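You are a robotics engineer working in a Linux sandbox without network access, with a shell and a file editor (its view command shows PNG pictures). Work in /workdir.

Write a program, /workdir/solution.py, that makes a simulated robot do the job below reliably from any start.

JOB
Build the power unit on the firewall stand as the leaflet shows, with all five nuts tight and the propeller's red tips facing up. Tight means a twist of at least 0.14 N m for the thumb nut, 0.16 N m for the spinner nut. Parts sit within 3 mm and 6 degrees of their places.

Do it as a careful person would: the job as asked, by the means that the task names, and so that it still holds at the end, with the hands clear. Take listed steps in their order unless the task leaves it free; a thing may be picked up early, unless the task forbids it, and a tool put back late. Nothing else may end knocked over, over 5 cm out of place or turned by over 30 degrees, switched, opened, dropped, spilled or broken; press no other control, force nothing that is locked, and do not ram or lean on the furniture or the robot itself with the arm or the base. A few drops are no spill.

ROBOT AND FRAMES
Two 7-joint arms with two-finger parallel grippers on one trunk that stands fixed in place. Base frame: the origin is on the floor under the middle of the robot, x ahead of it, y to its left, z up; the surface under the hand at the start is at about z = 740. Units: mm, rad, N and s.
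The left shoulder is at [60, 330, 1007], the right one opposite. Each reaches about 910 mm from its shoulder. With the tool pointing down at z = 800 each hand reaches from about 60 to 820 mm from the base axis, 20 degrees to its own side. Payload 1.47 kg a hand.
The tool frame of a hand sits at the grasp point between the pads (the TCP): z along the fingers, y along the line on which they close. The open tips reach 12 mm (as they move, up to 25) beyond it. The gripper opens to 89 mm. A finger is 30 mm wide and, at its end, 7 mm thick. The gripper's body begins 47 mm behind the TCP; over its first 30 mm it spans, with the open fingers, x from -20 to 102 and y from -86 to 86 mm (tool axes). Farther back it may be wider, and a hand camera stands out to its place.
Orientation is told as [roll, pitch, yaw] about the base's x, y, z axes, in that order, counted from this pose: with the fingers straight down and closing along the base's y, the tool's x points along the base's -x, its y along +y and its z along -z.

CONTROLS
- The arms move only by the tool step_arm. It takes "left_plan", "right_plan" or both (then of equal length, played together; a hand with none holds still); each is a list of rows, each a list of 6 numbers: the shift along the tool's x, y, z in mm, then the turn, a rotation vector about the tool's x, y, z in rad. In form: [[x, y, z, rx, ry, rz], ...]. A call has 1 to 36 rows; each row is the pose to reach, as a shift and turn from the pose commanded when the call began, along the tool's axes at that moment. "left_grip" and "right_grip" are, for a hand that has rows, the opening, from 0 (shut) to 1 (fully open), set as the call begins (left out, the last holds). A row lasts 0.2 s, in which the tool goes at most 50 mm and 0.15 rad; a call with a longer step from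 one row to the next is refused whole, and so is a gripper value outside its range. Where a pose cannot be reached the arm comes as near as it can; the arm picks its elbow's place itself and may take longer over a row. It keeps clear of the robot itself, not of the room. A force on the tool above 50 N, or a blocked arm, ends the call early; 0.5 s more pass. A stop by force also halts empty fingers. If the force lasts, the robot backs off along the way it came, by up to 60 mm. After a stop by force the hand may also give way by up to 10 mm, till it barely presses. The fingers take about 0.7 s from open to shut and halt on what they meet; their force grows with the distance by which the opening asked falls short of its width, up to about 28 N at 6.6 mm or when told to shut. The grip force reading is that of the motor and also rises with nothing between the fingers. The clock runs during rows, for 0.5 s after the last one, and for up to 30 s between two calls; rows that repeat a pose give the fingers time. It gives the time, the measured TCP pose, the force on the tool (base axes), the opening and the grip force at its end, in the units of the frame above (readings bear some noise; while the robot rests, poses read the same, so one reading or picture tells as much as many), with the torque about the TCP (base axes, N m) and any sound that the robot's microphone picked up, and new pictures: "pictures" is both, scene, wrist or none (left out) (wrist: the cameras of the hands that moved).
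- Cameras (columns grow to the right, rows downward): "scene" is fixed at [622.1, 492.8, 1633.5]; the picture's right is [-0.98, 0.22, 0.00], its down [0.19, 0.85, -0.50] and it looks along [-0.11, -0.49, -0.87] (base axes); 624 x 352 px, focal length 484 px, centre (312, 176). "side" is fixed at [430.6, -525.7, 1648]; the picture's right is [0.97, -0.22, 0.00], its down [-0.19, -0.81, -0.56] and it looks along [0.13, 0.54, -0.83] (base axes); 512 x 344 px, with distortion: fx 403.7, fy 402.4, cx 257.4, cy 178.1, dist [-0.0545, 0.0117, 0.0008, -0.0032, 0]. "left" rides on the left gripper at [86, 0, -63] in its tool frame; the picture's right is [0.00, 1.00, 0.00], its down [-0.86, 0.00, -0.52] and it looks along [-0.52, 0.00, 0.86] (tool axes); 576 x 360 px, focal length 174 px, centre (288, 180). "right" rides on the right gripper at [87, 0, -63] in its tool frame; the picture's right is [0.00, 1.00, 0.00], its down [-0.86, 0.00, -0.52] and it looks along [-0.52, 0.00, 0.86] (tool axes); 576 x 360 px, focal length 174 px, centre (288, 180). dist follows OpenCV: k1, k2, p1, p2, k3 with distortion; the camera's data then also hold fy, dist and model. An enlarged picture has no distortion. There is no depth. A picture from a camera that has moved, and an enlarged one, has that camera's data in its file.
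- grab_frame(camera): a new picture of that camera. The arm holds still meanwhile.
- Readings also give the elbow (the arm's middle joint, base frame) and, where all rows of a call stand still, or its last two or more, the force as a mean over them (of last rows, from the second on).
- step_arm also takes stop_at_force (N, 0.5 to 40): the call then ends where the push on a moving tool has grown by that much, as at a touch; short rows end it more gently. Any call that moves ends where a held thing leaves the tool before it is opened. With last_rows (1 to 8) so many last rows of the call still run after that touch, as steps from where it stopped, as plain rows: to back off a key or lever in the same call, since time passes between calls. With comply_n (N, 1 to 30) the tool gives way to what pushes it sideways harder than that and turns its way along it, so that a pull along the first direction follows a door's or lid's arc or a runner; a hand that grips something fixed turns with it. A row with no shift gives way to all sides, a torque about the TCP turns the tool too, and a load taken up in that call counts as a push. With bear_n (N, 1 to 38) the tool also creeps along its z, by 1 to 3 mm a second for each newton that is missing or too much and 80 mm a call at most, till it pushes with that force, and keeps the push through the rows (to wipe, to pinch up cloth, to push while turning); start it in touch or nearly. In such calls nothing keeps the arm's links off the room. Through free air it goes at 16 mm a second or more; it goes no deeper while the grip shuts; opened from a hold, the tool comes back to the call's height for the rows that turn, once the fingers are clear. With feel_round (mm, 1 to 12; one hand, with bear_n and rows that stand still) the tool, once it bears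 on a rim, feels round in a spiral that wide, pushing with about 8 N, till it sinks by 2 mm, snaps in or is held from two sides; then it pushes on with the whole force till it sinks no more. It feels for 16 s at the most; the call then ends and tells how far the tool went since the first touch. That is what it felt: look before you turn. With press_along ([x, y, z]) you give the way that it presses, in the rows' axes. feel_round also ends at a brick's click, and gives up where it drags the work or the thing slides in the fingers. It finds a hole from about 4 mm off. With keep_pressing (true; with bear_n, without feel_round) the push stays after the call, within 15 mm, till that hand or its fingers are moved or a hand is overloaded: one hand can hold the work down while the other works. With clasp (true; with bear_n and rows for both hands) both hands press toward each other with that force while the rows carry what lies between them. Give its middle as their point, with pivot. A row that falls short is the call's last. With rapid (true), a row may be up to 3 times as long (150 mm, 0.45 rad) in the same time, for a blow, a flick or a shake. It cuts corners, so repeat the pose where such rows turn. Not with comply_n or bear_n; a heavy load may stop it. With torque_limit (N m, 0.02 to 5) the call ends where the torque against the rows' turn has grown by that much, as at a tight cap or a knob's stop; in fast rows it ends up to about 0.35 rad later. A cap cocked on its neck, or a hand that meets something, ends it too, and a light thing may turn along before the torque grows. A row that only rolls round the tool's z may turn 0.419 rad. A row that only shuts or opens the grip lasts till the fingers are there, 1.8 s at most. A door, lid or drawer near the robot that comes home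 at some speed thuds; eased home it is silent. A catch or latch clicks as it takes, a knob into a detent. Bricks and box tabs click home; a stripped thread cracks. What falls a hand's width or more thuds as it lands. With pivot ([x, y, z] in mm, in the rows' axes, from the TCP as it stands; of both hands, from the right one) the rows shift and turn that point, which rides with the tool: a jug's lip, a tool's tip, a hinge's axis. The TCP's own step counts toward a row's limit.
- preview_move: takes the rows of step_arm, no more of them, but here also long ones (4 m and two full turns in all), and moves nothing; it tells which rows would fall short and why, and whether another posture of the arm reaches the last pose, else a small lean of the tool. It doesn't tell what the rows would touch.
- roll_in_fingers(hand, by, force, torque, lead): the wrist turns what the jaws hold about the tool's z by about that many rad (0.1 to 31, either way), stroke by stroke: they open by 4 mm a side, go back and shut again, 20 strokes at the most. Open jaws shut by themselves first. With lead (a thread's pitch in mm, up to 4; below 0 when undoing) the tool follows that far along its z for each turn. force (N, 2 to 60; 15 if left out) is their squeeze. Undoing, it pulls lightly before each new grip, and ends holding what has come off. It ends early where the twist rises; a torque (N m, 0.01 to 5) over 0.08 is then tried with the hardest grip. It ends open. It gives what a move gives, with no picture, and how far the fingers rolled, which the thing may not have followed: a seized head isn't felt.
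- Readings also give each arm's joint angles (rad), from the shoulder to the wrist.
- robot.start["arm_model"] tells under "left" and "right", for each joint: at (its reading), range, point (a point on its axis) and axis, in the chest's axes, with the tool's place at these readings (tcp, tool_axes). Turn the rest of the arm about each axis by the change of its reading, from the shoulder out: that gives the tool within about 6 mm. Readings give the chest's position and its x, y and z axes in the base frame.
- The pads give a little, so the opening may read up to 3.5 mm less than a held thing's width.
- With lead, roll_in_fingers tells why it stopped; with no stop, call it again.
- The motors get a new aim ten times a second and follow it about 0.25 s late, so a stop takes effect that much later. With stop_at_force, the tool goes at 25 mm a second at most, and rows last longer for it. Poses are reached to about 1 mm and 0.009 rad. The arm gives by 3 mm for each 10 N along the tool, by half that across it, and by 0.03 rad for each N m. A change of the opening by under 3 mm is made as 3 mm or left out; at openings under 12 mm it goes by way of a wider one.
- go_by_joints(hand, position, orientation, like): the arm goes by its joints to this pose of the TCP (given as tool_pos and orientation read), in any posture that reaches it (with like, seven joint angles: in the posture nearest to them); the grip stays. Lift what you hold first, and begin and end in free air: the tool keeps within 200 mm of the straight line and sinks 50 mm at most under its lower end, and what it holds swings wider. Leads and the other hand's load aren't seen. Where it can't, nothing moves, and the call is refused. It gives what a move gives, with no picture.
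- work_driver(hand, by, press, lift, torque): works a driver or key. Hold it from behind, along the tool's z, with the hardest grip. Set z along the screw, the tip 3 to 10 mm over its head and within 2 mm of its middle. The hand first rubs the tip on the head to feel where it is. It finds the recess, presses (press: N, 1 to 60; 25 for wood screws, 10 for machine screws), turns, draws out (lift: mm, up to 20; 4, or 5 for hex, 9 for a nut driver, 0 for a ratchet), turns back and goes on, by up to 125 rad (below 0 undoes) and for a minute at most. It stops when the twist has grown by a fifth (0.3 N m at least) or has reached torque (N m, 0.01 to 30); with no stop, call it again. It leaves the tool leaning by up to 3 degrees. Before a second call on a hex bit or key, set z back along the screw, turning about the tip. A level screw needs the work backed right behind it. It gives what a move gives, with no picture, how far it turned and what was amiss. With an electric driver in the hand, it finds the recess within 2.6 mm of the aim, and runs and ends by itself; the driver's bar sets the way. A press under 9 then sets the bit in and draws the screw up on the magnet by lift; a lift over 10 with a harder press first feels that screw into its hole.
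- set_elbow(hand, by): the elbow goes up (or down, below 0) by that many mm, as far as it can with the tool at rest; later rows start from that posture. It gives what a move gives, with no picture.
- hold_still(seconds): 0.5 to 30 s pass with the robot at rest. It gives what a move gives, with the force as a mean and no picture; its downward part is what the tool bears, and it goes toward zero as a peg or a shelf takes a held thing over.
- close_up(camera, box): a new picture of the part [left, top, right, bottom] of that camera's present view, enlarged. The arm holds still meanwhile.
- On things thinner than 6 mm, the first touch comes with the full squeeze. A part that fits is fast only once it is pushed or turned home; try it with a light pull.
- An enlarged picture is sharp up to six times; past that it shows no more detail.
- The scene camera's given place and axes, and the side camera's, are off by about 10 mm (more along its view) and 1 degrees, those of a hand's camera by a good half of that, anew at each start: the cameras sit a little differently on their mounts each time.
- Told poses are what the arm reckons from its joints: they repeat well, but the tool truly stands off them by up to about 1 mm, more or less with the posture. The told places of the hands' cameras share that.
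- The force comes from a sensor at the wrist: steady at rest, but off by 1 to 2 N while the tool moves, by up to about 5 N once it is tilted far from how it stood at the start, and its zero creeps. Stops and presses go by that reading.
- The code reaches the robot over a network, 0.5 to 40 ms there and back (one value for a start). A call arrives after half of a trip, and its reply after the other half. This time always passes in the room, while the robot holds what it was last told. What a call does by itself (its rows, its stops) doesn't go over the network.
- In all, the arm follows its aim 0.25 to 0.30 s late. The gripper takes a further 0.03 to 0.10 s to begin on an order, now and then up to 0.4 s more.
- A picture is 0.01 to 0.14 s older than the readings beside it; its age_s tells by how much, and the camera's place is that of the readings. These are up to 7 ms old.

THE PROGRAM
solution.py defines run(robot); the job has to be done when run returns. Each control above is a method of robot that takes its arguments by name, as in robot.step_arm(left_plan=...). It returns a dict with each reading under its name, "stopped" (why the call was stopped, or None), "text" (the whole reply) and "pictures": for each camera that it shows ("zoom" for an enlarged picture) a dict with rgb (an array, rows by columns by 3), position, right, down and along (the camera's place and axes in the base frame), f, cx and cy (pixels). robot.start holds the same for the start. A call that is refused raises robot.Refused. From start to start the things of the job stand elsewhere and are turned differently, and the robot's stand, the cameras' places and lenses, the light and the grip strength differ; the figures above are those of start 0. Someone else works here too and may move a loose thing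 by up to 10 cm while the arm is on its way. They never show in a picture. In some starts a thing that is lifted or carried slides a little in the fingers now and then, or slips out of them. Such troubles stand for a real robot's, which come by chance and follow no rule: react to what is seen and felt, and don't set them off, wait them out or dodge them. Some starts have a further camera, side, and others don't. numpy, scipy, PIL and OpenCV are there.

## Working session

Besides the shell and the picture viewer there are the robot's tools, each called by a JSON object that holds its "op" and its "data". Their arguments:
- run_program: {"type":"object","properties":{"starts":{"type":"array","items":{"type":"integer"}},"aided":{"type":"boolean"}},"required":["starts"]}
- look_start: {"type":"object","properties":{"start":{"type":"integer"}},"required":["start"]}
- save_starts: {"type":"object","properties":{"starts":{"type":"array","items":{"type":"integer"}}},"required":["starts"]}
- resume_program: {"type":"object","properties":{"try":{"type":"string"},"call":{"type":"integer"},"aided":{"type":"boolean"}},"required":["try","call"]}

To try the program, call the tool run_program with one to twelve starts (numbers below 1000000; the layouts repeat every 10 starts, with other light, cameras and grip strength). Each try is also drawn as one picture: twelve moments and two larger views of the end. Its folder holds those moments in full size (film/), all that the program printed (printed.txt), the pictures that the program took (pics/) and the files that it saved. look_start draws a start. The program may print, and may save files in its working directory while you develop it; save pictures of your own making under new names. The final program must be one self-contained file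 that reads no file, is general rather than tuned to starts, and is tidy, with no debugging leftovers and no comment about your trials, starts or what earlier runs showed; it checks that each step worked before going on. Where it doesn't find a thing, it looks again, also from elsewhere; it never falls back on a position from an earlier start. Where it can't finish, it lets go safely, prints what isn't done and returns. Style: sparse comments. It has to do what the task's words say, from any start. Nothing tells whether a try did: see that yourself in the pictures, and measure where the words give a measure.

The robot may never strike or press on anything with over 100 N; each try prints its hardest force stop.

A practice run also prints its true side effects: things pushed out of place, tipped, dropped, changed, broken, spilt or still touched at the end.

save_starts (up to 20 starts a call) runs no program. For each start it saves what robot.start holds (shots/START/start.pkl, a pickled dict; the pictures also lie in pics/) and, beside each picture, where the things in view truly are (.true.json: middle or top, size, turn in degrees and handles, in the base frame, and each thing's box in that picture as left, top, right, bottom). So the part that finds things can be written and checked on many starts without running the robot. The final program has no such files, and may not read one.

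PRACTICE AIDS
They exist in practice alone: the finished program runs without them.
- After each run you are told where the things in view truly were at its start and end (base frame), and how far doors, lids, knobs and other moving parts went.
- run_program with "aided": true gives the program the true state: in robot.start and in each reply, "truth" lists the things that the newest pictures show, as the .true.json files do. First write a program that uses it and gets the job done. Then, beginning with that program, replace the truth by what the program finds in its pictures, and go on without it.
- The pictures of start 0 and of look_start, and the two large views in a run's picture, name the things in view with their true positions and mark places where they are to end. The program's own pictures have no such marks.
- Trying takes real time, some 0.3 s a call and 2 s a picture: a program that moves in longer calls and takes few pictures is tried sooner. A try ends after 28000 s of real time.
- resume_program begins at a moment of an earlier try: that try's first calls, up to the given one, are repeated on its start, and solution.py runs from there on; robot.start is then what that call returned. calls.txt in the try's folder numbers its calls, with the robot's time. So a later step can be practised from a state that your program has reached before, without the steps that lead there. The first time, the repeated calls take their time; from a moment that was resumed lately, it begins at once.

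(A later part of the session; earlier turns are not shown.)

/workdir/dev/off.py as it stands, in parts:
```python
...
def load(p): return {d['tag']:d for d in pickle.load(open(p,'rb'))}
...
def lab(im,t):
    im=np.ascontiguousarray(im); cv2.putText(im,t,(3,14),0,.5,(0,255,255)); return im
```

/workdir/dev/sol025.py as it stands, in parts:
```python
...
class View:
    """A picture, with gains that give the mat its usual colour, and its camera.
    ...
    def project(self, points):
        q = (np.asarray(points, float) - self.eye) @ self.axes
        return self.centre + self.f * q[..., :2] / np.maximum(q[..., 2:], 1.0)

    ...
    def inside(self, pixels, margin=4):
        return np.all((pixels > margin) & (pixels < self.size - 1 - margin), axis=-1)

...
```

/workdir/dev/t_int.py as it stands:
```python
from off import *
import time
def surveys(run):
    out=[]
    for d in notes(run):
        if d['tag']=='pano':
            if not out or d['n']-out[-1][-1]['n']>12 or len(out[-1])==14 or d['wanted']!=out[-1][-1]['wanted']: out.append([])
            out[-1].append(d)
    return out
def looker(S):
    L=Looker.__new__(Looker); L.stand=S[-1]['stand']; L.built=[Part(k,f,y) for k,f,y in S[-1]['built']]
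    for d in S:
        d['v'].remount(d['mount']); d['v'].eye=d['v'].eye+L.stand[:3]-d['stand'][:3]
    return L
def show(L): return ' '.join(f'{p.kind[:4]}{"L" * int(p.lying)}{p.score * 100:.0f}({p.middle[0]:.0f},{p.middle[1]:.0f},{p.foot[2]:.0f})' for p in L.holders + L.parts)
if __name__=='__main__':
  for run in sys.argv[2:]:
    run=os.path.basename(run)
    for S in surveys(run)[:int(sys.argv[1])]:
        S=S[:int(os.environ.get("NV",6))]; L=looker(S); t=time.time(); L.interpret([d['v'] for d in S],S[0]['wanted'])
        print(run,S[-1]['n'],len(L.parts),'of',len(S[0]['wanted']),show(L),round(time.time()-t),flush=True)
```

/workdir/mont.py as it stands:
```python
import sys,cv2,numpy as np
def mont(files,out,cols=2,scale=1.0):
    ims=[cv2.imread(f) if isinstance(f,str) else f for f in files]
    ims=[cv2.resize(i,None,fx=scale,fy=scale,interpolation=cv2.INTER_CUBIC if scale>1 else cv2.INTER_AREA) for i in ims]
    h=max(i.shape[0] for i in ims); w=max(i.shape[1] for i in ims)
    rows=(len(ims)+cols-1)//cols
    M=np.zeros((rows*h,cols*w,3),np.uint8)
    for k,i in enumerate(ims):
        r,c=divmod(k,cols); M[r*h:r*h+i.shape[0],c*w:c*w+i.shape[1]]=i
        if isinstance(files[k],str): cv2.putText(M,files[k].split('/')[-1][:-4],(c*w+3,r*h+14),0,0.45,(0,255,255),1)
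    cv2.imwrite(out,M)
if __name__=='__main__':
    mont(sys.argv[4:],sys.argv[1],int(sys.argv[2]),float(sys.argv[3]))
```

View /workdir/dev/m113.png

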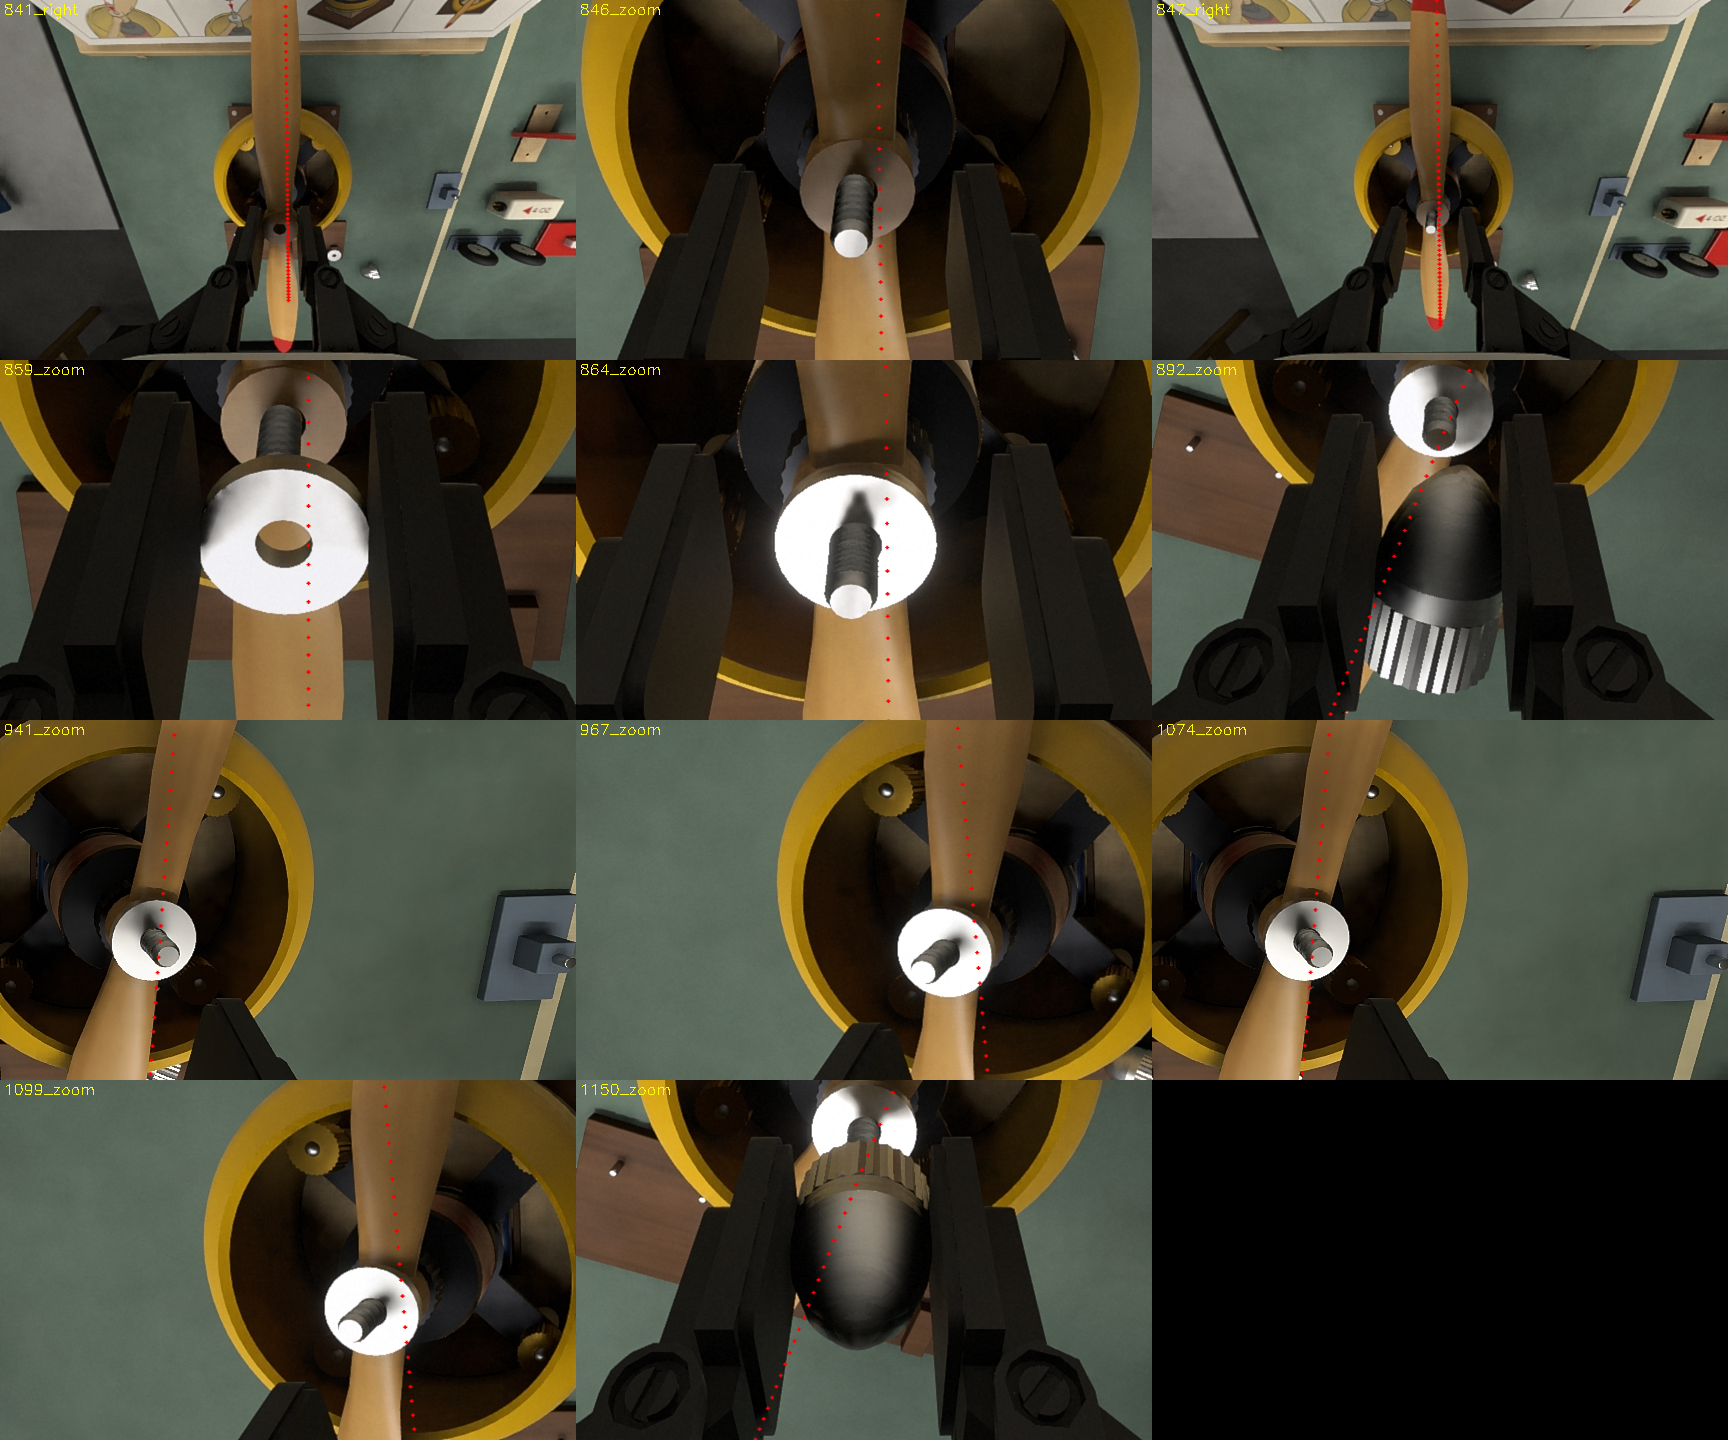

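```bash
cd /workdir/dev; ls /workdir/runs/025_start113/pics/*.png | sed 's/.*\///' | sort -n | awk -F_ '$1>=864' | tr '\n' ' '; cat > t_113b.py <<'E'
from off import *
import sys
run='/workdir/runs/025_start113/pics/'
ims=[lab(cv2.imread(glob.glob(run+n+'_*.png')[0]),n) for n in sys.argv[1:]]
mont(ims,'/workdir/dev/m113.png',3)
E
sed -n 806,838p /workdir/runs/025_start113/calls.txt | tr '\n' ';'
```

```text
864_zoom.png 868_zoom.png 884_zoom.png 892_zoom.png 900_zoom.png 901_zoom.png 902_zoom.png 903_zoom.png 906_zoom.png 907_zoom.png 908_zoom.png 909_zoom.png 912_zoom.png 913_zoom.png 914_zoom.png 915_zoom.png 920_zoom.png 921_zoom.png 922_zoom.png 923_zoom.png 926_zoom.png 927_zoom.png 928_zoom.png 929_zoom.png 932_zoom.png 933_zoom.png 934_zoom.png 935_zoom.png 938_zoom.png 939_zoom.png 940_zoom.png 941_zoom.png 944_zoom.png 945_zoom.png 946_zoom.png 947_zoom.png 950_zoom.png 951_zoom.png 952_zoom.png 953_zoom.png 956_zoom.png 957_zoom.png 958_zoom.png 959_zoom.png 965_zoom.png 966_zoom.png 967_zoom.png 968_zoom.png 971_zoom.png 972_zoom.png 973_zoom.png 974_zoom.png 977_zoom.png 978_zoom.png 979_zoom.png 980_zoom.png 983_zoom.png 984_zoom.png 985_zoom.png 986_zoom.png 989_zoom.png 1004_zoom.png 1022_zoom.png 1033_zoom.png 1034_zoom.png 1035_zoom.png 1036_zoom.png 1039_zoom.png 1040_zoom.png 1041_zoom.png 1042_zoom.png 1045_zoom.png 1046_zoom.png 1047_zoom.png 1048_zoom.png 1053_zoom.png 1054_zoom.png 1055_zoom.png 1056_zoom.png 1059_zoom.png 1060_zoom.png 1061_zoom.png 1062_zoom.png 1065_zoom.png 1066_zoom.png 1067_zoom.png 1068_zoom.png 1071_zoom.png 1072_zoom.png 1073_zoom.png 1074_zoom.png 1077_zoom.png 1078_zoom.png 1079_zoom.png 1080_zoom.png 1083_zoom.png 1084_zoom.png 1085_zoom.png 1086_zoom.png 1089_zoom.png 1090_zoom.png 1091_zoom.png 1092_zoom.png 1097_zoom.png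 1098_zoom.png 1099_zoom.png 1100_zoom.png 1103_zoom.png 1104_zoom.png 1105_zoom.png 1106_zoom.png 1109_zoom.png 1110_zoom.png 1111_zoom.png 1112_zoom.png 1115_zoom.png 1116_zoom.png 1117_zoom.png 1118_zoom.png 1124_zoom.png 1143_zoom.png 1150_zoom.png 806 1575.2 s step_arm;807 1575.2 s close_up;808 1576.9 s step_arm;809 1579.1 s go_by_joints;810 1580.1 s step_arm;811 1580.1 s close_up;812 1581.4 s step_arm;813 1584.8 s step_arm;814 1585.5 s step_arm;815 1587.5 s step_arm;816 1589.0 s step_arm;817 1591.9 s go_by_joints;818 1593.1 s step_arm;819 1594.0 s step_arm;820 1595.0 s step_arm;821 1596.3 s step_arm;822 1597.7 s step_arm;823 1601.3 s step_arm;824 1603.8 s go_by_joints;825 1605.0 s step_arm;826 1605.0 s close_up;827 1606.2 s step_arm;828 1609.8 s step_arm;829 1610.5 s step_arm;830 1612.5 s step_arm;831 1614.4 s step_arm;832 1616.6 s go_by_joints;833 1617.5 s step_arm;834 1617.5 s close_up;835 1619.0 s step_arm;836 1620.0 s step_arm;837 1621.6 s step_arm;838 1625.7 s step_arm;
```

```bash
cd /workdir/dev; python3 t_113b.py 868 884 892 989 1004 1022 1124 1143 1150
```

```text
(no output)
```

View /workdir/dev/m113.png

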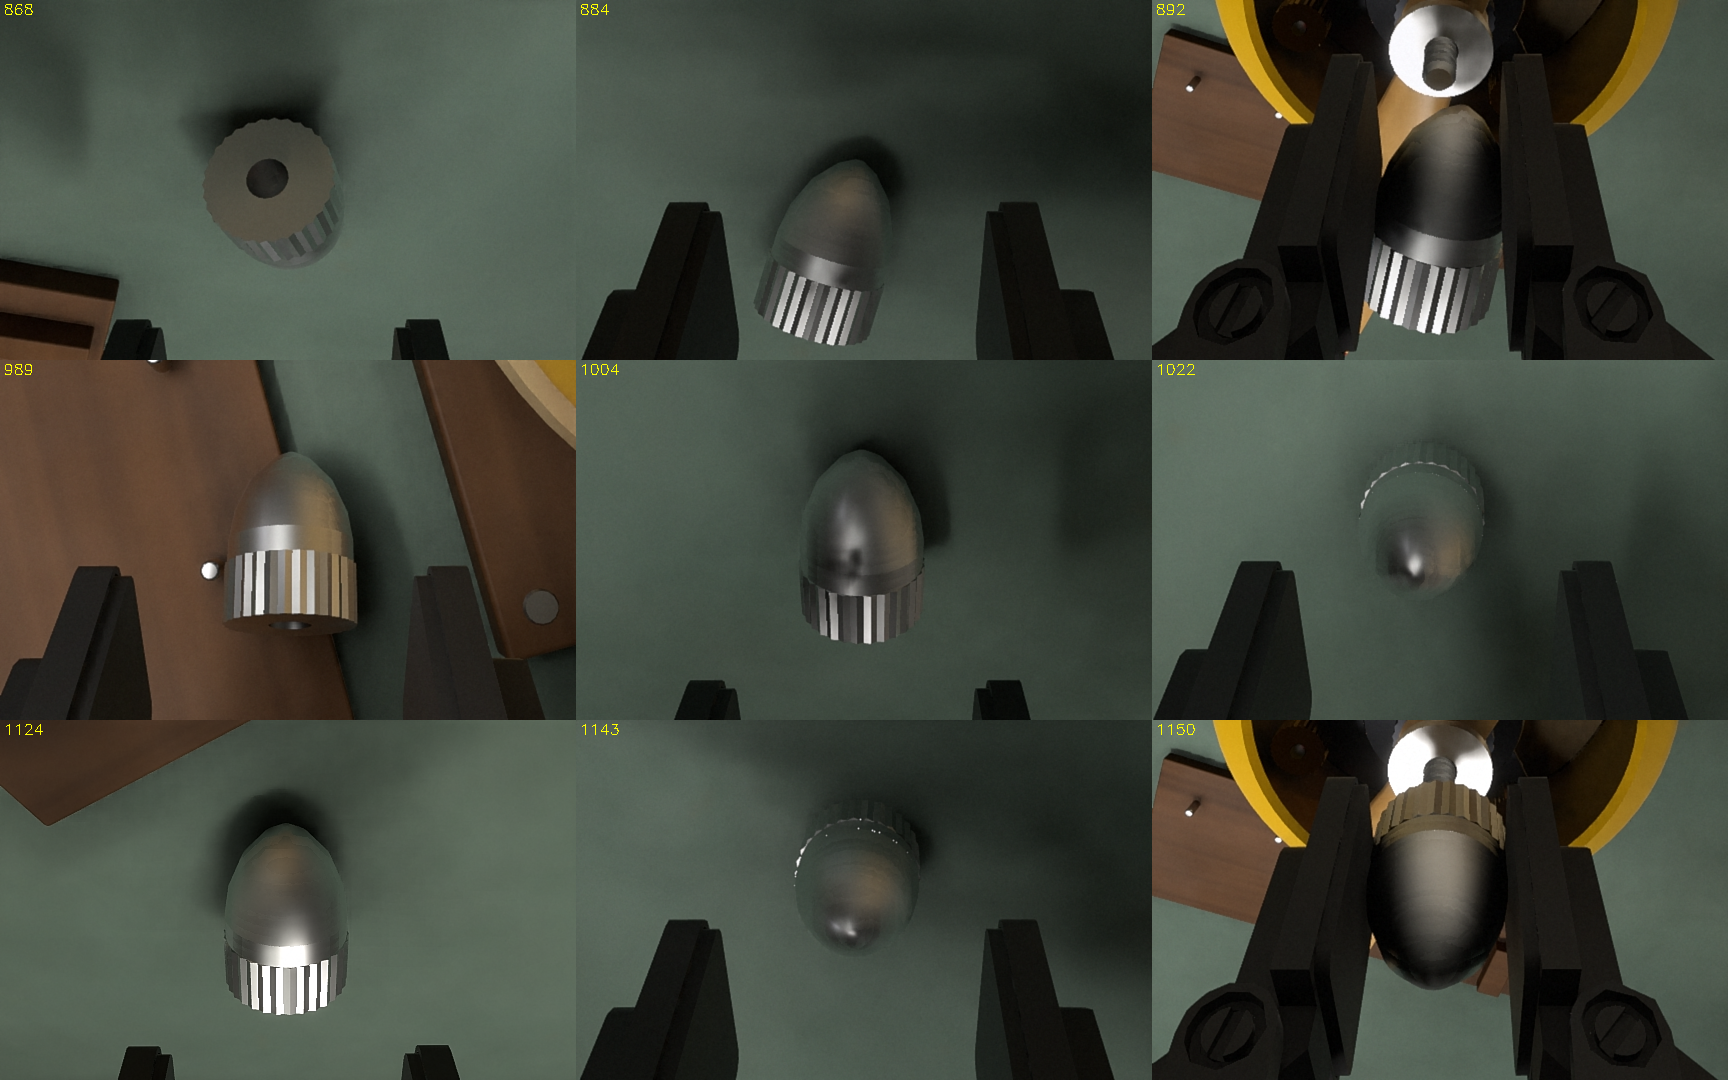

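```bash
cd /workdir/dev; ls ../runs/*/notes.pkl | tr '\n' ' '; grep -h "held spinner" ../runs/0[12]*/log.txt | cut -c1-110 | tail -30; cat t_103.py; cat ../runs/025_start114/printed.txt; ls ../runs/025_start114/pics/*.png | sed 's/.*\///' | sort -n | tr '\n' ' ' | cut -c1-1500
```

```text
../runs/007_start0/notes.pkl ../runs/007_start6/notes.pkl ../runs/008_start0/notes.pkl ../runs/008_start6/notes.pkl ../runs/009_start0/notes.pkl ../runs/009_start8/notes.pkl ../runs/010_start20/notes.pkl ../runs/010_start21/notes.pkl ../runs/010_start22/notes.pkl ../runs/010_start23/notes.pkl ../runs/010_start24/notes.pkl ../runs/010_start25/notes.pkl ../runs/010_start26/notes.pkl ../runs/010_start27/notes.pkl ../runs/010_start28/notes.pkl ../runs/010_start29/notes.pkl ../runs/010_start30/notes.pkl ../runs/010_start32/notes.pkl ../runs/011_start40/notes.pkl ../runs/011_start41/notes.pkl ../runs/011_start42/notes.pkl ../runs/011_start43/notes.pkl ../runs/011_start44/notes.pkl ../runs/011_start45/notes.pkl ../runs/011_start46/notes.pkl ../runs/011_start47/notes.pkl ../runs/011_start48/notes.pkl ../runs/011_start49/notes.pkl ../runs/012_start50/notes.pkl ../runs/012_start51/notes.pkl ../runs/012_start52/notes.pkl ../runs/012_start53/notes.pkl ../runs/012_start54/notes.pkl ../runs/012_start55/notes.pkl ../runs/012_start56/notes.pkl ../runs/012_start57/notes.pkl ../runs/012_start58/notes.pkl ../runs/012_start59/notes.pkl ../runs/015_start57/notes.pkl ../runs/016_start60/notes.pkl ../runs/016_start62/notes.pkl ../runs/016_start63/notes.pkl ../runs/016_start66/notes.pkl ../runs/016_start69/notes.pkl ../runs/017_start71/notes.pkl ../runs/017_start72/notes.pkl ../runs/017_start73/notes.pkl ../runs/017_start74/notes.pkl ../runs/017_start75/notes.pkl ../runs/017_start77/notes.pkl ../runs/017_start78/notes.pkl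 ../runs/017_start79/notes.pkl ../runs/017_start82/notes.pkl ../runs/017_start86/notes.pkl ../runs/018_start88/notes.pkl ../runs/019_start89/notes.pkl ../runs/019_start90/notes.pkl ../runs/019_start96/notes.pkl ../runs/021_start103/notes.pkl ../runs/021_start105/notes.pkl ../runs/021_start107/notes.pkl ../runs/022_start107/notes.pkl ../runs/023_start107/notes.pkl ../runs/024_start107/notes.pkl [1273 1905s] held spinner [7.28 1.12 2.65] 0.17 0.31 0.25 [0.5] ERR [ 4.5 -4.9 -0.2] t0
[1279 1927s] held spinner [-6.65 -1.47 -2.4 ] 0.06 0.77 0.69 [0.49] ERR [-0.5 -0.   0.6] t1
[898 1664s] held spinner [0.03 1.14 0.01] 0.11 0.69 ERR [-1.1 -1.  -0.5] t0
[891 1661s] held spinner [-5.45 -0.34 -1.27] 2.2 0.72 ERR [0.9 2.3 0.8] t0
[877 1636s] held spinner [-3.58 -0.32 -0.21] 1.66 0.73 ERR [ 1.5  1.  -0.7] t0
[838 1538s] held spinner [-4.21 -0.72 -0.9 ] 1.97 0.62 ERR [ 0.3  1.9 -0.1] t1
[990 1807s] held spinner [-0.05 -0.71 -0.01] 0.17 0.81 ERR [-1.7 -0.7 -0.4] t0
[769 1472s] held spinner [-1.1  -0.53 -0.  ] 0.0 0.72 ERR [-0.6 -0.  -0.8] t0
[178 1778s] held spinner [-1.11  0.13 -0.61] 2.1 0.69 ERR [ 0.4 -1.6  0.5] t0
[1029 1813s] held spinner [-0.41  1.2  -0.08] 0.0 0.75 ERR [-1.5 -1.8  0.2] t0
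[1426 2467s] held spinner [-0.38  0.37 -0.14] 0.11 0.73 ERR [-0.4  0.3  0.2] t0
[1071 1894s] held spinner [0.4  0.23 0.08] 0.11 0.58 ERR [-0.3 -0.7  0.4] t0
[1134 1923s] held spinner [-0.26  0.43 -0.1 ] 0.29 0.67 ERR [-0.6 -0.7 -0.1] t0
[935 1659s] held spinner [-0.91 -0.59  0.02] 2.42 0.63 ERR [0.8 1.  0.3] t0
[843 1518s] held spinner [-0.29 -0.66 -0.06] 0.11 0.64 ERR [-1.   1.   0.6] t0
[953 1895s] held spinner [-1.73  0.85 -0.65] 0.23 0.69 ERR [-0.4 -1.8 -0.3] t0
[891 1820s] held spinner [-0.15 -0.21 -0.03] 0.0 0.76 ERR [1.2 1.5 0.2] t0
[821 1709s] held spinner [-0.19 -1.9  -0.04] 0.0 0.74 ERR [-1.3  1.1  0.2] t0
[794 1492s] held spinner [-1.74  0.66 -0.34] 0.11 0.68 ERR [-0.8 -1.6 -0.2] t0
[898 1861s] held spinner [1.03 0.77 0.29] 1.29 0.62 ERR [ 1.   0.1 -0.4] t0
[858 1591s] held spinner [ 0.19 -1.41  0.04] 0.17 0.75 ERR [-0.4  1.2 -0.4] t1
[744 1432s] held spinner [ 0.18  1.29 -0.  ] 0.11 0.62 ERR [ 1.  -0.4 -0.6] t0
[905 1901s] held spinner [ 1.14  0.61 -0.15] 1.25 0.79 ERR [ 0.8 -1.1 -0.5] t0
[932 1668s] held spinner [-0.16 -0.06 -0.06] 0.06 0.86 ERR [-1.   0.5  0.4] t0
from off import *
from t_int import show
import time
N=notes('021_start103'); H={d['hand']:d for d in N if d['tag']=='pano'}
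def pano(first):
    T=[]
    for n in range(first,first+4):
        j=json.load(open(f'../runs/020_start103/pics/{n:03d}_zoom.json')); j['rgb']=cv2.imread(f'../runs/020_start103/pics/{n:03d}_zoom.png')[...,::-1]; T.append(j)
    rgb=np.vstack([np.hstack([T[0]['rgb'],T[1]['rgb']]),np.hstack([T[2]['rgb'],T[3]['rgb']])])
    return dict(T[0],rgb=rgb)
def looker(firsts,nb):
    L=Job.__new__(Job); L.stand=H['right']['stand']; V=[]
    for f in firsts:
        p=pano(f); h='left' if p['position'][1]>L.stand[1] else 'right'
        v=View(p,H[h]['mount'],H[h]['gains']); v.eye=v.eye+L.stand[:3]-H[h]['stand'][:3]; V.append(v)
    L.built=[L.seated(s) for s in SEATS[:nb]]; L.done=nb
    return L,V
if __name__=='__main__':
    for firsts,nb in (((129,135,142,150,157,163),0),((264,270,276,285,291,297),4),((311,317,323,331,338,344,351,357,363,369,377,383,389,395),4)):
        L,V=looker(firsts,nb); L.interpret(V,L.wanted()); print(len(L.parts),'of',len(L.wanted()),show(L),flush=True)
        for k in ('standoff','spinner'):
            print('   ',k,' '.join(f'{"L"*int(p.lying)}{s*100:.0f}({p.middle[0]:.0f},{p.middle[1]:.0f})' for s,p in sorted(L.candidates(k,V),key=lambda g:-g[0])[:22]))
controller: it slipped out of the fingers
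controller: it was not found
controller: it was not found
controller: it was not found
controller: it was not found
controller: it was not found
Stopped, as controller did not work out. Not done: controller, standoff on stud 1, standoff on stud 4, standoff on stud 2, standoff on stud 3, motor, thumb nut on stud 1, thumb nut on stud 4, thumb nut on stud 2, thumb nut on stud 3, cowl, driver, propeller, washer, spinner nut.
000_left.png 000_right.png 000_scene.png 000_side.png 001_right.png 007_zoom.png 010_zoom.png 014_zoom.png 017_zoom.png 021_zoom.png 024_zoom.png 031_zoom.png 034_zoom.png 038_zoom.png 041_zoom.png 045_zoom.png 048_zoom.png 052_zoom.png 053_zoom.png 054_zoom.png 055_zoom.png 059_zoom.png 060_zoom.png 061_zoom.png 062_zoom.png 065_zoom.png 066_zoom.png 067_zoom.png 068_zoom.png 074_zoom.png 075_zoom.png 076_zoom.png 077_zoom.png 081_zoom.png 082_zoom.png 083_zoom.png 084_zoom.png 087_zoom.png 088_zoom.png 089_zoom.png 090_zoom.png 097_zoom.png 109_zoom.png 110_zoom.png 111_zoom.png 112_zoom.png 115_zoom.png 116_zoom.png 117_zoom.png 118_zoom.png 121_zoom.png 122_zoom.png 123_zoom.png 124_zoom.png 130_zoom.png 131_zoom.png 132_zoom.png 133_zoom.png 137_zoom.png 138_zoom.png 139_zoom.png 140_zoom.png 143_zoom.png 144_zoom.png 145_zoom.png 146_zoom.png 150_zoom.png 151_zoom.png 152_zoom.png 153_zoom.png 156_zoom.png 157_zoom.png 158_zoom.png 159_zoom.png 162_zoom.png 163_zoom.png 164_zoom.png 165_zoom.png 169_zoom.png 170_zoom.png 171_zoom.png 172_zoom.png 177_zoom.png 178_zoom.png 179_zoom.png 180_zoom.png 184_zoom.png 185_zoom.png 186_zoom.png 187_zoom.png 190_zoom.png 191_zoom.png 192_zoom.png 193_zoom.png 196_zoom.png 197_zoom.png 198_zoom.png 199_zoom.png 203_zoom.png 204_zoom.png 205_zoom.png 206_zoom.png 209_zoom.png 210_zoom.png 211_zoom.png 212_zoom.png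 215_zoom.png 216_zoom.png 217_zoom.png 218_zoom.png 224_zoom.png 225_zoom.png 226_zoom.png 227_zoom.png 230_zoom.png 23
```

```bash
cd /workdir/dev; cat x4.py; cat x_res.py; cat build.py; cat mkres.py
```

```text
def main(robot):
    global ATTEMPTS
    ATTEMPTS = 4
    _run(robot)

ARM_MODEL = {'left': {'at': [0.64019, -0.40335, -0.26494, 2.08898, -0.10332, 1.44409, -2.73284], 'range': [[-3.05433, 3.05433], [-2.02458, 2.05949], [-3.05433, 3.05433], [-0.05236, 3.15905], [-3.05433, 3.05433], [-1.65806, 3.10669], [-3.05433, 3.05433]], 'point': [[60.0, 330.0, 0.0], [60.0, 330.0, 0.0], [-32.2, 398.7, 269.5], [13.3, 381.9, 289.4], [337.2, 250.3, 322.5], [337.2, 250.3, 322.5], [407.0, 220.1, 225.5]], 'axis': [[0.0, 0.0, -1.0], [0.5973, 0.802, 0.0], [0.3148, -0.2345, -0.9197], [0.3834, 0.9179, -0.1028], [-0.9102, 0.3943, 0.1264], [0.3975, 0.9176, -0.0005], [0.0002, 0.0004, 1.0]], 'slides': [False, False, False, False, False, False, False], 'tcp': [406.9, 220.0, 75.7], 'tool_axes': [[-1.0, -0.0001, 0.0002], [-0.0001, 1.0, -0.0004], [-0.0002, -0.0004, -1.0]]}, 'right': {'at': [1.02259, -0.3831, -0.34907, 1.99753, -0.12915, 1.50639, -2.43665], 'range': [[-3.05433, 3.05433], [-2.02458, 2.05949], [-3.05433, 3.05433], [-0.05236, 3.15905], [-3.05433, 3.05433], [-1.65806, 3.10669], [-3.05433, 3.05433]], 'point': [[60.0, -330.0, 0.0], [60.0, -330.0, 0.0], [2.9, -423.5, 271.8], [42.1, -393.8, 290.2], [312.5, -176.6, 344.9], [312.5, -176.6, 344.9], [370.5, -127.4, 247.9]], 'axis': [[0.0, 0.0, 1.0], [-0.8535, 0.5212, 0.0], [-0.1948, -0.319, 0.9275], [-0.6366, 0.7605, 0.1279], [0.7599, 0.6469, -0.0642], [-0.6483, 0.7614, -0.0008], [0.0006, -0.0005, -1.0]], 'slides': [False, False, False, False, False, False, False], 'tcp': [370.6, -127.4, 98.1], 'tool_axes': [[-1.0, -0.0003, -0.0006], [-0.0003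, 1.0, -0.0005], [0.0006, -0.0005, -1.0]]}}
STATE = {'right': {'mount': [1.3230345465169133, -2.885294842674354, 1.16142197122637, 0.0015152617491004773, 0.01151695433461953, 0.005418572103034281], 'stand': [689.1772100880057, -50.04837764284241, 1.7041483871205864e-05, -0.002852238563635149], 'gains': [0.9419838786125183, 0.9499620795249939, 0.9496103525161743]}, 'left': {'mount': [1.0863449285047613, 0.1572537345729646, 2.054668605444021, -0.011433841580140332, 0.0109613343831158, -0.008422859478876209], 'stand': [690.6310375252818, -50.617376276363885, 1.5382814374929274e-05, -0.0004354496609527668], 'gains': [0.9779881834983826, 0.9155619144439697, 0.8982032537460327]}}
def main(robot):
    global ATTEMPTS
    ATTEMPTS = 4
    pictures = {h: robot.grab_frame(camera=h)["pictures"][h] for h in STATE}
    robot.start = dict(robot.hold_still(seconds=0.5), arm_model=ARM_MODEL, pictures=pictures)
    job = Job(robot)
    for hand in job.hands:
        s = STATE[hand.name]; hand.mount, hand.stand, hand.lens.gains = (np.array(s[k]) for k in ("mount", "stand", "gains"))
    job.stand = job.hands[0].stand
    job.built = [job.seated(seat) for seat in SEATS[:8]]; job.done = 7
    job.survey(job.wanted())
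    for seat in SEATS[job.done:]:
        job.persist(seat, job.mount, seat)
    print("built"); job.withdraw()
import sys,glob,re
src=''.join(open(f).read() for f in sorted(glob.glob('/workdir/dev/p[0-9]_*.py')))
if sys.argv[1]=='final':
    src='\n'.join(l for l in src.split('\n') if '#DBG' not in l)
else:
    src+='\n\n_run = run\n'+open('/workdir/dev/dbg.py').read()+'\n\n'+open(sys.argv[1]).read()
    src+='''

def run(robot):
    robot = Spy(robot)
    try: main(robot)
    except Exception: print(_tb.format_exc())
    flush()
'''
compile(src,'solution','exec')
open('/workdir/solution.py','w').write(src); print(len(src.split('\n')),'lines')
# usage: mkres.py RUN NBUILT DONE -> x_res.py
from off import *
run,nb,done=sys.argv[1],int(sys.argv[2]),int(sys.argv[3]); N=notes(run); s=int(run.split('start')[1])%10
H={d['hand']:d for d in N if d['tag']=='pano'}
st=pickle.load(open(f'/workdir/shots/{s}/start.pkl','rb'))
open('x_res.py','w').write(f'''
ARM_MODEL = {json.loads(json.dumps(st["arm_model"],default=lambda a:np.asarray(a).tolist()))!r}
STATE = { {h:dict(mount=d['mount'].tolist(),stand=d['stand'].tolist(),gains=d['gains'].tolist()) for h,d in H.items()}!r}
def main(robot):
    global ATTEMPTS
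    ATTEMPTS = 4
    pictures = {{h: robot.grab_frame(camera=h)["pictures"][h] for h in STATE}}
    robot.start = dict(robot.hold_still(seconds=0.5), arm_model=ARM_MODEL, pictures=pictures)
    job = Job(robot)
    for hand in job.hands:
        s = STATE[hand.name]; hand.mount, hand.stand, hand.lens.gains = (np.array(s[k]) for k in ("mount", "stand", "gains"))
    job.stand = job.hands[0].stand
    job.built = [job.seated(seat) for seat in SEATS[:{nb}]]; job.done = {done}
    job.survey(job.wanted())
    for seat in SEATS[job.done:]:
        job.persist(seat, job.mount, seat)
    print("built"); job.withdraw()
''')
```

```bash
cd /workdir/dev; sed -n 88,112p ../runs/025_start114/calls.txt | tr '\n' ';'; cat > t_114.py <<'E'
from off import *
run='../runs/025_start114/pics/'
ims=[]
for f in sorted(glob.glob(run+'*_zoom.png'),key=lambda f:int(os.path.basename(f).split('_')[0])):
    n=int(os.path.basename(f).split('_')[0])
    if not 97<=n<=240: continue
    j=json.load(open(f[:-4]+'.json')); j['rgb']=cv2.imread(f)[...,::-1]
    v=View(j,np.zeros(6),np.ones(3)); p=v.project(np.array([397,160,753.]))
    if n==97: ims.append(lab(cv2.imread(f),'97'))
    if v.inside(p,10):
        M=np.array([[3.2,0,288-3.2*p[0]],[0,3.2,180-3.2*p[1]]])
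        ims.append(lab(cv2.warpAffine(cv2.imread(f),M,(576,360),flags=cv2.INTER_CUBIC),f'{n} {np.round(v.eye)}'))
mont(ims[:12],'/workdir/dev/m114.png',3)
E
python3 t_114.py
```

```text
88 116.6 s step_arm;89 118.3 s step_arm;90 119.6 s step_arm;91 120.5 s step_arm;92 122.2 s go_by_joints;93 123.2 s step_arm;94 123.2 s close_up;95 123.2 s close_up;96 123.2 s close_up;97 123.2 s close_up;98 124.7 s go_by_joints;99 125.7 s step_arm;100 125.7 s close_up;101 125.7 s close_up;102 125.7 s close_up;103 125.7 s close_up;104 127.3 s go_by_joints;105 128.3 s step_arm;106 128.3 s close_up;107 128.3 s close_up;108 128.3 s close_up;109 128.4 s close_up;110 130.0 s go_by_joints;111 130.9 s step_arm;112 133.5 s go_by_joints;
```

View /workdir/dev/m114.png

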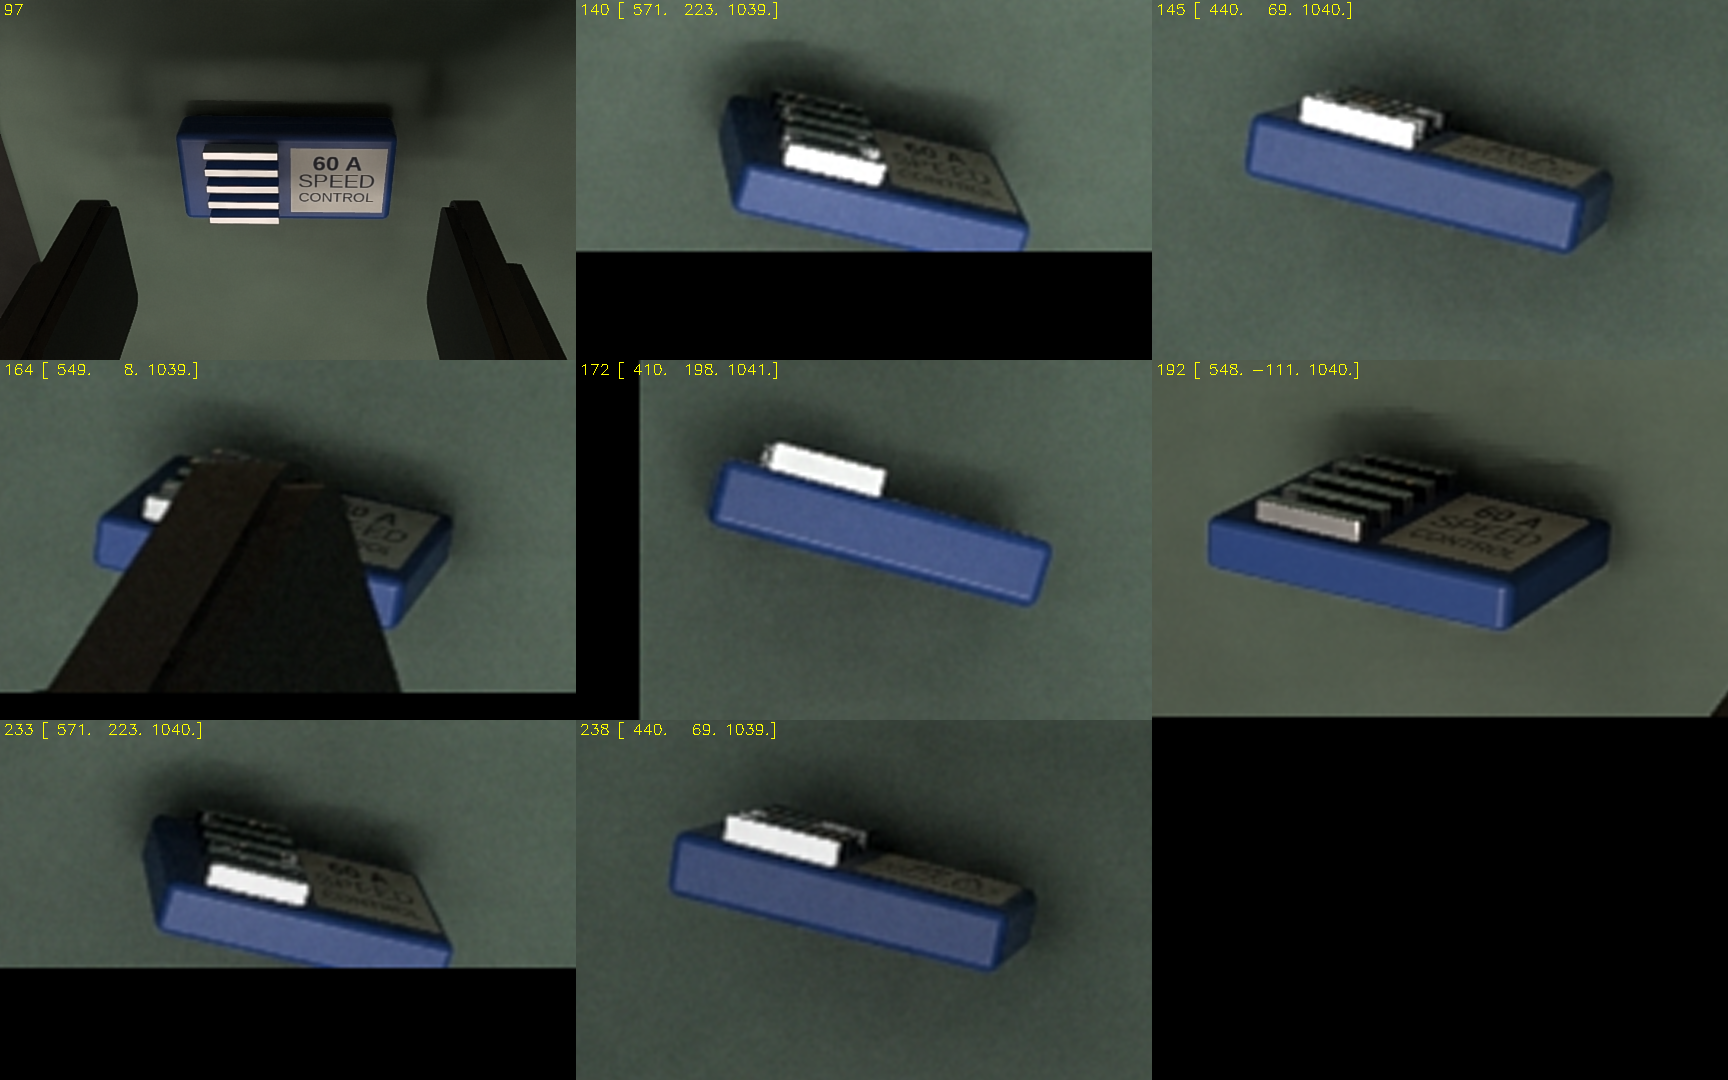

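```bash
cd /workdir/runs; grep -H " slip " 0[12]*/log.txt | cut -c1-120; grep -H "slipped" 020*/printed.txt 025*/printed.txt
```

```text
020_start100/printed.txt:driver: it slipped out of the fingers
020_start103/printed.txt:making room: it slipped out of the fingers
020_start104/printed.txt:spinner nut: it slipped out of the fingers
020_start104/printed.txt:spinner nut: it slipped out of the fingers
020_start107/printed.txt:thumb nut on stud 4: it slipped out of the fingers
025_start113/printed.txt:making room: it slipped out of the fingers
025_start113/printed.txt:spinner nut: it slipped out of the fingers
025_start113/printed.txt:spinner nut: it slipped out of the fingers
025_start113/printed.txt:spinner nut: it slipped out of the fingers
025_start114/printed.txt:controller: it slipped out of the fingers
025_start116/printed.txt:spinner nut: it slipped out of the fingers
025_start116/printed.txt:spinner nut: it slipped out of the fingers
025_start117/printed.txt:thumb nut on stud 4: it slipped out of the fingers
025_start118/printed.txt:spinner nut: it slipped out of the fingers
025_start118/printed.txt:spinner nut: it slipped out of the fingers
```

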